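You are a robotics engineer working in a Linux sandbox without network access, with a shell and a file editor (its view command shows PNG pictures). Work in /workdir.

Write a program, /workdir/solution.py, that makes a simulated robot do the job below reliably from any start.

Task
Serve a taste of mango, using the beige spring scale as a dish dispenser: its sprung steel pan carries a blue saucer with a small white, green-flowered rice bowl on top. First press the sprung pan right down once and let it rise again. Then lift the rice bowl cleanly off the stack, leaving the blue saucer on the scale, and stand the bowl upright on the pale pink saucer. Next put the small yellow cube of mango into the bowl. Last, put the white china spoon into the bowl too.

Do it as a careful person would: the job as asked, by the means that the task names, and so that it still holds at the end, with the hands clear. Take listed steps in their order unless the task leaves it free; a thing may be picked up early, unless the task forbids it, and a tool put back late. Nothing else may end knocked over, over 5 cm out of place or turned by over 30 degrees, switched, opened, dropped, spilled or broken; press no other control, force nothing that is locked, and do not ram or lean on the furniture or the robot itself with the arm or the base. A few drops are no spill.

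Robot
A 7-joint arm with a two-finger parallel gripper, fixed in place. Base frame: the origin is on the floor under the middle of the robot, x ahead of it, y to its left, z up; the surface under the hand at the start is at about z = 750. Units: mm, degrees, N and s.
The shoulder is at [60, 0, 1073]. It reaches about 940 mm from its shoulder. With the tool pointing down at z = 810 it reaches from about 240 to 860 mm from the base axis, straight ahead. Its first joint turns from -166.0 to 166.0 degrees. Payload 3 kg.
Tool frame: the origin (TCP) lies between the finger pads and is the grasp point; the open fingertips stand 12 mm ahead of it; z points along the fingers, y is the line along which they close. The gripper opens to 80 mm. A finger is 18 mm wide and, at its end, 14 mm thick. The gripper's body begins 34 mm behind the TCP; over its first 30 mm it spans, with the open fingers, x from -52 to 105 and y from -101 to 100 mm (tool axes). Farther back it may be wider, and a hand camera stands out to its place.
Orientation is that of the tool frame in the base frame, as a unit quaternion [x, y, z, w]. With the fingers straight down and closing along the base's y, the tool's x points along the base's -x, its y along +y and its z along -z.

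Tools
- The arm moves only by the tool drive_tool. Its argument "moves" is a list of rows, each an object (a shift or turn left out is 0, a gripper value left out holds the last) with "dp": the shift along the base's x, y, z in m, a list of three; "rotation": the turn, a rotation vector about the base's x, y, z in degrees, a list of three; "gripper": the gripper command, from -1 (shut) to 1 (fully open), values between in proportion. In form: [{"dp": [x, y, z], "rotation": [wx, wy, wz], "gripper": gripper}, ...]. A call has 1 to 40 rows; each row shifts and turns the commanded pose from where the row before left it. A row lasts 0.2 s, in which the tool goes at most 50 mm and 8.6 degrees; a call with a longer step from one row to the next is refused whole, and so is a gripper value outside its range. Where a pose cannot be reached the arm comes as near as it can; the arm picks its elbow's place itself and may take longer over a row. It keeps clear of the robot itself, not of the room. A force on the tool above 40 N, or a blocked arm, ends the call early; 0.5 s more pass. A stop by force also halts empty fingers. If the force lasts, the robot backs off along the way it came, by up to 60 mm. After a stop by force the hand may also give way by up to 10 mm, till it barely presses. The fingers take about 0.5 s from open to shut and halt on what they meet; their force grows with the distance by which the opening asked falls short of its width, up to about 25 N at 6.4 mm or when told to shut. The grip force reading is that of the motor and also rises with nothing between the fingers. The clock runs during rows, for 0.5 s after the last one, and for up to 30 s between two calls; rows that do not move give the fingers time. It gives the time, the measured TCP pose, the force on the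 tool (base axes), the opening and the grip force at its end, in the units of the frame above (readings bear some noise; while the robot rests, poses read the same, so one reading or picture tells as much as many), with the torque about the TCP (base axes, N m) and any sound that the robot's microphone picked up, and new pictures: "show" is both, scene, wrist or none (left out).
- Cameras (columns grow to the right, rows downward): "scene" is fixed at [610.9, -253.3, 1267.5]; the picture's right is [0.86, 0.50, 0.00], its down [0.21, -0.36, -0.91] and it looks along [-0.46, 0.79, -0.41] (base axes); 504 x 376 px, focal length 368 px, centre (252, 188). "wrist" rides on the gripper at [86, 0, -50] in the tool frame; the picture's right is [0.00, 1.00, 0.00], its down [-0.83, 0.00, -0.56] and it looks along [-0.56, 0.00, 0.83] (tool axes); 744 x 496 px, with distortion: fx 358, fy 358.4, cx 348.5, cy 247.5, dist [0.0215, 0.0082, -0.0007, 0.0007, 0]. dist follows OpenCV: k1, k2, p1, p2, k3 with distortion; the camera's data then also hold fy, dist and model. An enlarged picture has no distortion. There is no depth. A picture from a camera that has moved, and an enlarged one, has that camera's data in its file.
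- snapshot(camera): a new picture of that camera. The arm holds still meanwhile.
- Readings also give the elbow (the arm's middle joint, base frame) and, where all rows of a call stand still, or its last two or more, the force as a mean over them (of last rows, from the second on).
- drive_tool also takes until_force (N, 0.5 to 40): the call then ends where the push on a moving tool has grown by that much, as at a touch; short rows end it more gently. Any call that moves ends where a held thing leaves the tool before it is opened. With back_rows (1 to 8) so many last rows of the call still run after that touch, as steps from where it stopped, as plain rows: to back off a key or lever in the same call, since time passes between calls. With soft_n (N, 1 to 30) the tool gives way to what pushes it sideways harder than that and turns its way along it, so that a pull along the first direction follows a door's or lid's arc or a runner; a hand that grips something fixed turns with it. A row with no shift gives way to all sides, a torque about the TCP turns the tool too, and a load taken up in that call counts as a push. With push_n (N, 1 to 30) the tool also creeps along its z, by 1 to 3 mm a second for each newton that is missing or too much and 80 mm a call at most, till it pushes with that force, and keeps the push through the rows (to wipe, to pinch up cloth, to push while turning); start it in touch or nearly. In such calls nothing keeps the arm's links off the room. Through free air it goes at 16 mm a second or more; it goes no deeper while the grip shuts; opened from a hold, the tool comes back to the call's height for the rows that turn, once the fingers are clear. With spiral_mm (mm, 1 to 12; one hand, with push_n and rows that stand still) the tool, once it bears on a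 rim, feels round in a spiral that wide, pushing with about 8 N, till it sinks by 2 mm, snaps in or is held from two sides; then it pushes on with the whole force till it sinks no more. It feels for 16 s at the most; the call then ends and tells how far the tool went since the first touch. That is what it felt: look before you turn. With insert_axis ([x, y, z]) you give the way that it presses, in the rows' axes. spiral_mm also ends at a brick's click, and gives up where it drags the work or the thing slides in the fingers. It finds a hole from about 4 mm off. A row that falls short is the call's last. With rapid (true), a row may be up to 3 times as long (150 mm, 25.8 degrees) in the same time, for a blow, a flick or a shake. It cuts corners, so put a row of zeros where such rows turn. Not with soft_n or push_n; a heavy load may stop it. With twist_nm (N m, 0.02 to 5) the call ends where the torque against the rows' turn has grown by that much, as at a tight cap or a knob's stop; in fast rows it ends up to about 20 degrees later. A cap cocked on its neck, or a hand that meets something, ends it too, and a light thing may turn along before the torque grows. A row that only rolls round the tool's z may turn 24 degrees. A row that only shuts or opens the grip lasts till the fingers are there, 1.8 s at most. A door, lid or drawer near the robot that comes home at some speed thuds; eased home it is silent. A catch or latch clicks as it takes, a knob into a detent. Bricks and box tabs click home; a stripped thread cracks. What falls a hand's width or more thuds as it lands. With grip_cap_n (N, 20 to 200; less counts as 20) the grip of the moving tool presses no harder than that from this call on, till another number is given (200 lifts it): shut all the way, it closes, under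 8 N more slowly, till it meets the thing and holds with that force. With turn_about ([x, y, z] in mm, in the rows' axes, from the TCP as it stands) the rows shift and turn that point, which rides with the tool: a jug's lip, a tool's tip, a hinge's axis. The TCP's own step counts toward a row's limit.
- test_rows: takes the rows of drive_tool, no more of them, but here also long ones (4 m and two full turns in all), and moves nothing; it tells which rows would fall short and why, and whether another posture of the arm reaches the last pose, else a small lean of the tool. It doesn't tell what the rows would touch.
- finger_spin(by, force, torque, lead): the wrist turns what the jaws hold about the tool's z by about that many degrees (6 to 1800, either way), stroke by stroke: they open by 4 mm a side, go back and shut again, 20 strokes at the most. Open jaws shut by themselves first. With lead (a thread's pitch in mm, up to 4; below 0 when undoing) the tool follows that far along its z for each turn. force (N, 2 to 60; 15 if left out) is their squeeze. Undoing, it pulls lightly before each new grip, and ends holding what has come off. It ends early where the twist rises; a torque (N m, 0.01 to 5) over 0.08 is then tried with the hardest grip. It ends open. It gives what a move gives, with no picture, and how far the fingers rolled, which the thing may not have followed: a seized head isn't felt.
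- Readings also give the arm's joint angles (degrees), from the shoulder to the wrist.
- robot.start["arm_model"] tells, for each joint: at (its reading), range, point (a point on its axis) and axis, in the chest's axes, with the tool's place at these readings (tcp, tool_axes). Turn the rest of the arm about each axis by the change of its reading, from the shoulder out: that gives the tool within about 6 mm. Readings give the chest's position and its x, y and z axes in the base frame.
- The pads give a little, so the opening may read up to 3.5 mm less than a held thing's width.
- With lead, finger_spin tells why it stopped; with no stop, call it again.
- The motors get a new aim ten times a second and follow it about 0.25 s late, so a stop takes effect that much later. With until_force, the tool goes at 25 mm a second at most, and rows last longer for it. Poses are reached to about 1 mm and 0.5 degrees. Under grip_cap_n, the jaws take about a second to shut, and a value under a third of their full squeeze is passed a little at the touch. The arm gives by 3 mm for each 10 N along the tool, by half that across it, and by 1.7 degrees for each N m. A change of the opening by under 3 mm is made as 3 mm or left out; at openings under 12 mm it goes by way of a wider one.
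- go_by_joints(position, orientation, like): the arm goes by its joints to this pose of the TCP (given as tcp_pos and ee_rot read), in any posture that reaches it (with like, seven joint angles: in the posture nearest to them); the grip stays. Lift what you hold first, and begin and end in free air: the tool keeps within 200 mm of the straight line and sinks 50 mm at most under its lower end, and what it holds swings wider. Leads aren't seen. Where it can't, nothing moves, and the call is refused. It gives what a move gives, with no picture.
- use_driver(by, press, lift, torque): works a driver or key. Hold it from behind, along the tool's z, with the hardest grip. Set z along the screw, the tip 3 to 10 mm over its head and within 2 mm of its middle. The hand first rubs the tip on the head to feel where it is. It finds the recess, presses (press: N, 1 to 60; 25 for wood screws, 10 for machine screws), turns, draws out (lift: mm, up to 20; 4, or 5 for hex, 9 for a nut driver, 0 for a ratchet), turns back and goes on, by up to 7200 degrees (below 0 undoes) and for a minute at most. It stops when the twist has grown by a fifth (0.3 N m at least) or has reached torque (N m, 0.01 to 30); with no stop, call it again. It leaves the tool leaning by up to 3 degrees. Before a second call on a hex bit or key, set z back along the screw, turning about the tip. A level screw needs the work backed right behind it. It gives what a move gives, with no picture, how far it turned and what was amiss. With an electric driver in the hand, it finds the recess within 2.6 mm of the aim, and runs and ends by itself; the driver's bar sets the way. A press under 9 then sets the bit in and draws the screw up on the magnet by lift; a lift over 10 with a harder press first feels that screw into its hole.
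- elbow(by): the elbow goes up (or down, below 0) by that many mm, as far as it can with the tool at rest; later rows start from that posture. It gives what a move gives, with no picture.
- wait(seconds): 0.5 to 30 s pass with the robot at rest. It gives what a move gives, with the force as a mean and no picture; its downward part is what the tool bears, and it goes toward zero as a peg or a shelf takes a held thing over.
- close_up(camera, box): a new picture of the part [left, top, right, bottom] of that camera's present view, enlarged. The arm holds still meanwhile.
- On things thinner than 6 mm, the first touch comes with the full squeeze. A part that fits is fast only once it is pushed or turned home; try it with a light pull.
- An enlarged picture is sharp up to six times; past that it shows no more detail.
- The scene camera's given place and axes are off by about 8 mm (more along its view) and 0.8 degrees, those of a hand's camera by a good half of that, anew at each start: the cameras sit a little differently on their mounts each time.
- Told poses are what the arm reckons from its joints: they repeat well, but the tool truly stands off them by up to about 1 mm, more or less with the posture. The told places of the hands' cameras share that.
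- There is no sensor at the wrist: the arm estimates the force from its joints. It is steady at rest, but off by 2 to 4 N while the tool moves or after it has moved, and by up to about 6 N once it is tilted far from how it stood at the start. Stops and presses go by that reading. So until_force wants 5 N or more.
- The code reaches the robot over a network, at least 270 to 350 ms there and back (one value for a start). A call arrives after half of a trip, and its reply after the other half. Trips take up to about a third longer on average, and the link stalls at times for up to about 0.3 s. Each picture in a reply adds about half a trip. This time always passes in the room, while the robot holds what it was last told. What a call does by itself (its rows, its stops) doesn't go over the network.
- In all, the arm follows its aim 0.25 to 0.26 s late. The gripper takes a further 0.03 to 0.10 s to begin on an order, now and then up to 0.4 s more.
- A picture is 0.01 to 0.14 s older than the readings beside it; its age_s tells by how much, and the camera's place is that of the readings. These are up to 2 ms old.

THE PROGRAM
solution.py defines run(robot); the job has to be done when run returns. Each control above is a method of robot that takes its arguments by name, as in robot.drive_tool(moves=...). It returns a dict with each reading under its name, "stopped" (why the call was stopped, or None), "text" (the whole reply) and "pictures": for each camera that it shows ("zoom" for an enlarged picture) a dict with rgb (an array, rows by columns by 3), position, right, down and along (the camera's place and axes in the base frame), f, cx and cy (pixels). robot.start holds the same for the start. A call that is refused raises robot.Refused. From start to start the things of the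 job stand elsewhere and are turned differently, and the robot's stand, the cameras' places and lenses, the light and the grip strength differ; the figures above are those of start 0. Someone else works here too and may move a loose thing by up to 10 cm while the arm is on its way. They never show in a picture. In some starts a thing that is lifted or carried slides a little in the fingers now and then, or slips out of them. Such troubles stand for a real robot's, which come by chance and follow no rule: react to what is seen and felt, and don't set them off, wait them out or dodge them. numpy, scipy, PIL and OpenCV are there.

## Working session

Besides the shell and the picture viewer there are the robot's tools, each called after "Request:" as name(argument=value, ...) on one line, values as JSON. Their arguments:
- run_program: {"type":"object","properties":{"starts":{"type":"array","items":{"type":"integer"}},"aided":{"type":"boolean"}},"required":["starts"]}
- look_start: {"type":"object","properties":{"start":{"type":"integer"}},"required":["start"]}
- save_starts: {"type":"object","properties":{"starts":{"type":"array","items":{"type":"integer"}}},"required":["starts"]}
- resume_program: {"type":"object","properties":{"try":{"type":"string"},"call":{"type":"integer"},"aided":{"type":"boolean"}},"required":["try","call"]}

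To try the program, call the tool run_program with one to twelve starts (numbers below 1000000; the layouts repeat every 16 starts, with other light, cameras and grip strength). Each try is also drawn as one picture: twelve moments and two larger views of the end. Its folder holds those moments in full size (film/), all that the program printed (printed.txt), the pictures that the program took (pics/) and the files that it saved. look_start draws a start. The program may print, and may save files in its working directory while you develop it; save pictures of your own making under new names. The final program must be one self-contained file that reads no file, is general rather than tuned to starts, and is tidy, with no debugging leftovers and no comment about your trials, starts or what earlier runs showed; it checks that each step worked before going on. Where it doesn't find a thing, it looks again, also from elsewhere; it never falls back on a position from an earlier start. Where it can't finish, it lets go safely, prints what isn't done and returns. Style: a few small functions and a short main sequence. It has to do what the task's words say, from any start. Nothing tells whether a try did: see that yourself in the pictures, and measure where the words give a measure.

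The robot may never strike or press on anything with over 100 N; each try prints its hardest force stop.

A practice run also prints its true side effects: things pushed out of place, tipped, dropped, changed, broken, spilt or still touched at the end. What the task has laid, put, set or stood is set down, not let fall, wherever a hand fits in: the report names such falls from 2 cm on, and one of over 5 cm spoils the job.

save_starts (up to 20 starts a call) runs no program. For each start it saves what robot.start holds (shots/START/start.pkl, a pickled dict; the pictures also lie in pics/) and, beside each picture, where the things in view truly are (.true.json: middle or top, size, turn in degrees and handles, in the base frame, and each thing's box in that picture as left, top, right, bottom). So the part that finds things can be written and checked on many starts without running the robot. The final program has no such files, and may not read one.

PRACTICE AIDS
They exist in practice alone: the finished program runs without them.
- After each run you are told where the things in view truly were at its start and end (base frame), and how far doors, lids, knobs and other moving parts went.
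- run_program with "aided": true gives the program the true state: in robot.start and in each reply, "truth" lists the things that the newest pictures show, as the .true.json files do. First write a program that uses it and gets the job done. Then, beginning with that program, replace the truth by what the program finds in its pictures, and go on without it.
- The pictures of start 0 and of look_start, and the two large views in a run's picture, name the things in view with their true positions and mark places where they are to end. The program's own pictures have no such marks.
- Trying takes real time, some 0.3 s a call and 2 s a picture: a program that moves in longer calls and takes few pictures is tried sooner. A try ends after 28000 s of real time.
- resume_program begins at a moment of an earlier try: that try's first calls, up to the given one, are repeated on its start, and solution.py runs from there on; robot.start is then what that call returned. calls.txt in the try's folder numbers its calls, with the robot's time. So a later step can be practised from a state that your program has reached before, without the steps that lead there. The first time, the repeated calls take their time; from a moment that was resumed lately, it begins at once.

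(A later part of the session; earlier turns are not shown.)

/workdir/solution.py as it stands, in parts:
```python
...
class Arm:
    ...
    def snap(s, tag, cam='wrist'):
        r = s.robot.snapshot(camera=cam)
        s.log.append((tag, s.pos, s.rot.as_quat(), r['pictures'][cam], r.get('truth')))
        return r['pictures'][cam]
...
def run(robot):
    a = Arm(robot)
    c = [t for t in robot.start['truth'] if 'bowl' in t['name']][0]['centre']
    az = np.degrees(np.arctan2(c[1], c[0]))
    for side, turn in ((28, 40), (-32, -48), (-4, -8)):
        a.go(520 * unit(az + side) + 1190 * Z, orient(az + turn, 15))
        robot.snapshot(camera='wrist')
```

Request:
run_program(starts=[24,25,10,27,28,13,30,31], aided=true)

```text
start 24: the program ran to its end; ended at 11 s after 6 calls; force stops 0; side effects: none; picture: runs/006_start24/film.png
truly, at the start (base frame, mm): spring scale pan middle [354.0, 636.0, 951.0], slid to 2.2 (shut 0.0, open 22.0); green-flowered rice bowl middle [354.0, 636.0, 979.0], turned -135.0 degrees; melamine saucer middle [472.0, 314.0, 761.0], turned -53.0 degrees; mango piece middle [307.0, 451.0, 762.0], turned -30.0 degrees; china spoon middle [38.0, 734.0, 757.0], turned -115.0 degrees; melamine saucer middle [354.0, 636.0, 958.0], turned -135.0 degrees
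truly, at the end (base frame, mm): spring scale pan middle [354.0, 636.0, 951.0], slid to 2.2 (shut 0.0, open 22.0); green-flowered rice bowl middle [354.0, 636.0, 979.0], turned -135.0 degrees; melamine saucer middle [472.0, 314.0, 761.0], turned -53.0 degrees; mango piece middle [307.0, 451.0, 762.0], turned -30.0 degrees; china spoon middle [38.0, 734.0, 757.0], turned -115.0 degrees; melamine saucer middle [354.0, 636.0, 958.0], turned -135.0 degrees; spring scale middle [354.0, 636.0, 833.0], turned -135.0 degrees
truly, parts that move: spring scale pan slides from 0 (shut) to 22 (open) mm: 2.2 at the start, 2.2 to 2.2 on the way, 2.2 at the end

start 25: the program ran to its end; ended at 11 s after 6 calls; force stops 0; side effects: none; picture: runs/006_start25/film.png
truly, at the start (base frame, mm): spring scale pan middle [424.0, 636.0, 951.0], slid to 2.2 (shut 0.0, open 22.0); green-flowered rice bowl middle [424.0, 636.0, 979.0], turned -135.0 degrees; melamine saucer middle [458.0, 233.0, 761.0], turned 48.0 degrees; mango piece middle [241.0, 459.0, 762.0], turned 62.0 degrees; china spoon middle [234.0, 723.0, 757.0], turned 120.0 degrees; melamine saucer middle [424.0, 636.0, 958.0], turned -135.0 degrees
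truly, at the end (base frame, mm): spring scale pan middle [424.0, 636.0, 951.0], slid to 2.2 (shut 0.0, open 22.0); green-flowered rice bowl middle [424.0, 636.0, 979.0], turned -135.0 degrees; melamine saucer middle [458.0, 233.0, 761.0], turned 48.0 degrees; mango piece middle [241.0, 459.0, 762.0], turned 62.0 degrees; china spoon middle [234.0, 723.0, 757.0], turned 120.0 degrees; melamine saucer middle [424.0, 636.0, 958.0], turned -135.0 degrees; spring scale middle [424.0, 636.0, 833.0], turned -135.0 degrees
truly, parts that move: spring scale pan slides from 0 (shut) to 22 (open) mm: 2.2 at the start, 2.2 to 2.2 on the way, 2.2 at the end

start 10: the program ran to its end; ended at 11 s after 6 calls; force stops 0; side effects: none; picture: runs/006_start10/film.png
truly, at the start (base frame, mm): spring scale pan middle [389.0, 601.0, 951.0], slid to 2.2 (shut 0.0, open 22.0); green-flowered rice bowl middle [389.0, 601.0, 979.0], turned -135.0 degrees; melamine saucer middle [489.0, 190.0, 761.0], turned -167.0 degrees; mango piece middle [369.0, 366.0, 762.0], turned -28.0 degrees; china spoon middle [105.0, 542.0, 757.0], turned -36.0 degrees; melamine saucer middle [389.0, 601.0, 958.0], turned -135.0 degrees
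truly, at the end (base frame, mm): spring scale pan middle [389.0, 601.0, 951.0], slid to 2.2 (shut 0.0, open 22.0); green-flowered rice bowl middle [389.0, 601.0, 979.0], turned -135.0 degrees; melamine saucer middle [489.0, 190.0, 761.0], turned -167.0 degrees; mango piece middle [369.0, 366.0, 762.0], turned -28.0 degrees; china spoon middle [105.0, 542.0, 757.0], turned -36.0 degrees; melamine saucer middle [389.0, 601.0, 958.0], turned -135.0 degrees; spring scale middle [389.0, 601.0, 833.0], turned -135.0 degrees
truly, parts that move: spring scale pan slides from 0 (shut) to 22 (open) mm: 2.2 at the start, 2.2 to 2.2 on the way, 2.2 at the end

start 27: the program ran to its end; ended at 11 s after 6 calls; force stops 0; side effects: none; picture: runs/006_start27/film.png
truly, at the start (base frame, mm): spring scale pan middle [424.0, 566.0, 951.0], slid to 2.2 (shut 0.0, open 22.0); green-flowered rice bowl middle [424.0, 566.0, 979.0], turned -135.0 degrees; melamine saucer middle [554.0, 238.0, 761.0], turned -44.0 degrees; mango piece middle [121.0, 554.0, 762.0], turned 13.0 degrees; china spoon middle [215.0, 461.0, 757.0], turned 161.0 degrees; melamine saucer middle [424.0, 566.0, 958.0], turned -135.0 degrees
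truly, at the end (base frame, mm): spring scale pan middle [424.0, 566.0, 951.0], slid to 2.2 (shut 0.0, open 22.0); green-flowered rice bowl middle [424.0, 566.0, 979.0], turned -135.0 degrees; melamine saucer middle [554.0, 238.0, 761.0], turned -44.0 degrees; mango piece middle [121.0, 554.0, 762.0], turned 13.0 degrees; china spoon middle [215.0, 461.0, 757.0], turned 161.0 degrees; melamine saucer middle [424.0, 566.0, 958.0], turned -135.0 degrees; spring scale middle [424.0, 566.0, 833.0], turned -135.0 degrees
truly, parts that move: spring scale pan slides from 0 (shut) to 22 (open) mm: 2.2 at the start, 2.2 to 2.2 on the way, 2.2 at the end

start 28: the program ran to its end; ended at 12 s after 6 calls; force stops 0; side effects: none; picture: runs/006_start28/film.png
truly, at the start (base frame, mm): spring scale pan middle [389.0, 601.0, 951.0], slid to 2.2 (shut 0.0, open 22.0); green-flowered rice bowl middle [389.0, 601.0, 979.0], turned -135.0 degrees; melamine saucer middle [478.0, 216.0, 761.0], turned -106.0 degrees; mango piece middle [301.0, 658.0, 762.0], turned 146.0 degrees; china spoon middle [179.0, 771.0, 757.0], turned -65.0 degrees; melamine saucer middle [389.0, 601.0, 958.0], turned -135.0 degrees
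truly, at the end (base frame, mm): spring scale pan middle [389.0, 601.0, 951.0], slid to 2.2 (shut 0.0, open 22.0); green-flowered rice bowl middle [389.0, 601.0, 979.0], turned -135.0 degrees; melamine saucer middle [478.0, 216.0, 761.0], turned -106.0 degrees; mango piece middle [301.0, 658.0, 762.0], turned 146.0 degrees; china spoon middle [179.0, 771.0, 757.0], turned -65.0 degrees; melamine saucer middle [389.0, 601.0, 958.0], turned -135.0 degrees; spring scale needle middle [335.0, 637.0, 853.0], turned to 35.2 degrees (shut 0.0, open 360.0); spring scale middle [389.0, 601.0, 833.0], turned -135.0 degrees
truly, parts that move: spring scale pan slides from 0 (shut) to 22 (open) mm: 2.2 at the start, 2.2 to 2.2 on the way, 2.2 at the end; spring scale needle turns from 0 (shut) to 360 (open) degrees: 35.2 at the start, 35.2 to 35.2 on the way, 35.2 at the end

start 13: the program ran to its end; ended at 12 s after 6 calls; force stops 0; side effects: none; picture: runs/006_start13/film.png
truly, at the start (base frame, mm): spring scale pan middle [389.0, 601.0, 951.0], slid to 2.2 (shut 0.0, open 22.0); green-flowered rice bowl middle [389.0, 601.0, 979.0], turned -135.0 degrees; melamine saucer middle [488.0, 202.0, 761.0], turned 156.0 degrees; mango piece middle [290.0, 337.0, 762.0], turned -138.0 degrees; china spoon middle [126.0, 701.0, 757.0], turned 141.0 degrees; melamine saucer middle [389.0, 601.0, 958.0], turned -135.0 degrees
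truly, at the end (base frame, mm): spring scale pan middle [389.0, 601.0, 951.0], slid to 2.2 (shut 0.0, open 22.0); green-flowered rice bowl middle [389.0, 601.0, 979.0], turned -135.0 degrees; melamine saucer middle [488.0, 202.0, 761.0], turned 156.0 degrees; mango piece middle [290.0, 337.0, 762.0], turned -138.0 degrees; china spoon middle [126.0, 701.0, 757.0], turned 141.0 degrees; melamine saucer middle [389.0, 601.0, 958.0], turned -135.0 degrees; spring scale middle [389.0, 601.0, 833.0], turned -135.0 degrees
truly, parts that move: spring scale pan slides from 0 (shut) to 22 (open) mm: 2.2 at the start, 2.2 to 2.2 on the way, 2.2 at the end

start 30: the program ran to its end; ended at 10 s after 6 calls; force stops 0; side effects: none; picture: runs/006_start30/film.png
truly, at the start (base frame, mm): spring scale pan middle [424.0, 636.0, 951.0], slid to 2.2 (shut 0.0, open 22.0); green-flowered rice bowl middle [424.0, 636.0, 979.0], turned -135.0 degrees; melamine saucer middle [518.0, 230.0, 761.0], turned 99.0 degrees; mango piece middle [515.0, 434.0, 762.0], turned 37.0 degrees; china spoon middle [182.0, 634.0, 757.0], turned -3.0 degrees; melamine saucer middle [424.0, 636.0, 958.0], turned -135.0 degrees
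truly, at the end (base frame, mm): spring scale pan middle [424.0, 636.0, 951.0], slid to 2.2 (shut 0.0, open 22.0); green-flowered rice bowl middle [424.0, 636.0, 979.0], turned -135.0 degrees; melamine saucer middle [518.0, 230.0, 761.0], turned 99.0 degrees; mango piece middle [515.0, 434.0, 762.0], turned 37.0 degrees; china spoon middle [182.0, 634.0, 757.0], turned -3.0 degrees; melamine saucer middle [424.0, 636.0, 958.0], turned -135.0 degrees; spring scale middle [424.0, 636.0, 833.0], turned -135.0 degrees
truly, parts that move: spring scale pan slides from 0 (shut) to 22 (open) mm: 2.2 at the start, 2.2 to 2.2 on the way, 2.2 at the end

start 31: the program ran to its end; ended at 12 s after 6 calls; force stops 0; side effects: none; picture: runs/006_start31/film.png
truly, at the start (base frame, mm): spring scale pan middle [424.0, 566.0, 951.0], slid to 2.2 (shut 0.0, open 22.0); green-flowered rice bowl middle [424.0, 566.0, 979.0], turned -135.0 degrees; melamine saucer middle [607.0, 135.0, 761.0], turned 40.0 degrees; mango piece middle [348.0, 429.0, 762.0], turned -23.0 degrees; china spoon middle [182.0, 622.0, 757.0], turned 63.0 degrees; melamine saucer middle [424.0, 566.0, 958.0], turned -135.0 degrees
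truly, at the end (base frame, mm): spring scale pan middle [424.0, 566.0, 951.0], slid to 2.2 (shut 0.0, open 22.0); green-flowered rice bowl middle [424.0, 566.0, 979.0], turned -135.0 degrees; melamine saucer middle [607.0, 135.0, 761.0], turned 40.0 degrees; mango piece middle [348.0, 429.0, 762.0], turned -23.0 degrees; china spoon middle [182.0, 622.0, 757.0], turned 63.0 degrees; melamine saucer middle [424.0, 566.0, 958.0], turned -135.0 degrees; spring scale needle middle [370.0, 602.0, 853.0], turned to 35.2 degrees (shut 0.0, open 360.0); spring scale middle [424.0, 566.0, 833.0], turned -135.0 degrees
truly, parts that move: spring scale pan slides from 0 (shut) to 22 (open) mm: 2.2 at the start, 2.2 to 2.2 on the way, 2.2 at the end; spring scale needle turns from 0 (shut) to 360 (open) degrees: 35.2 at the start, 35.2 to 35.2 on the way, 35.2 at the end
```

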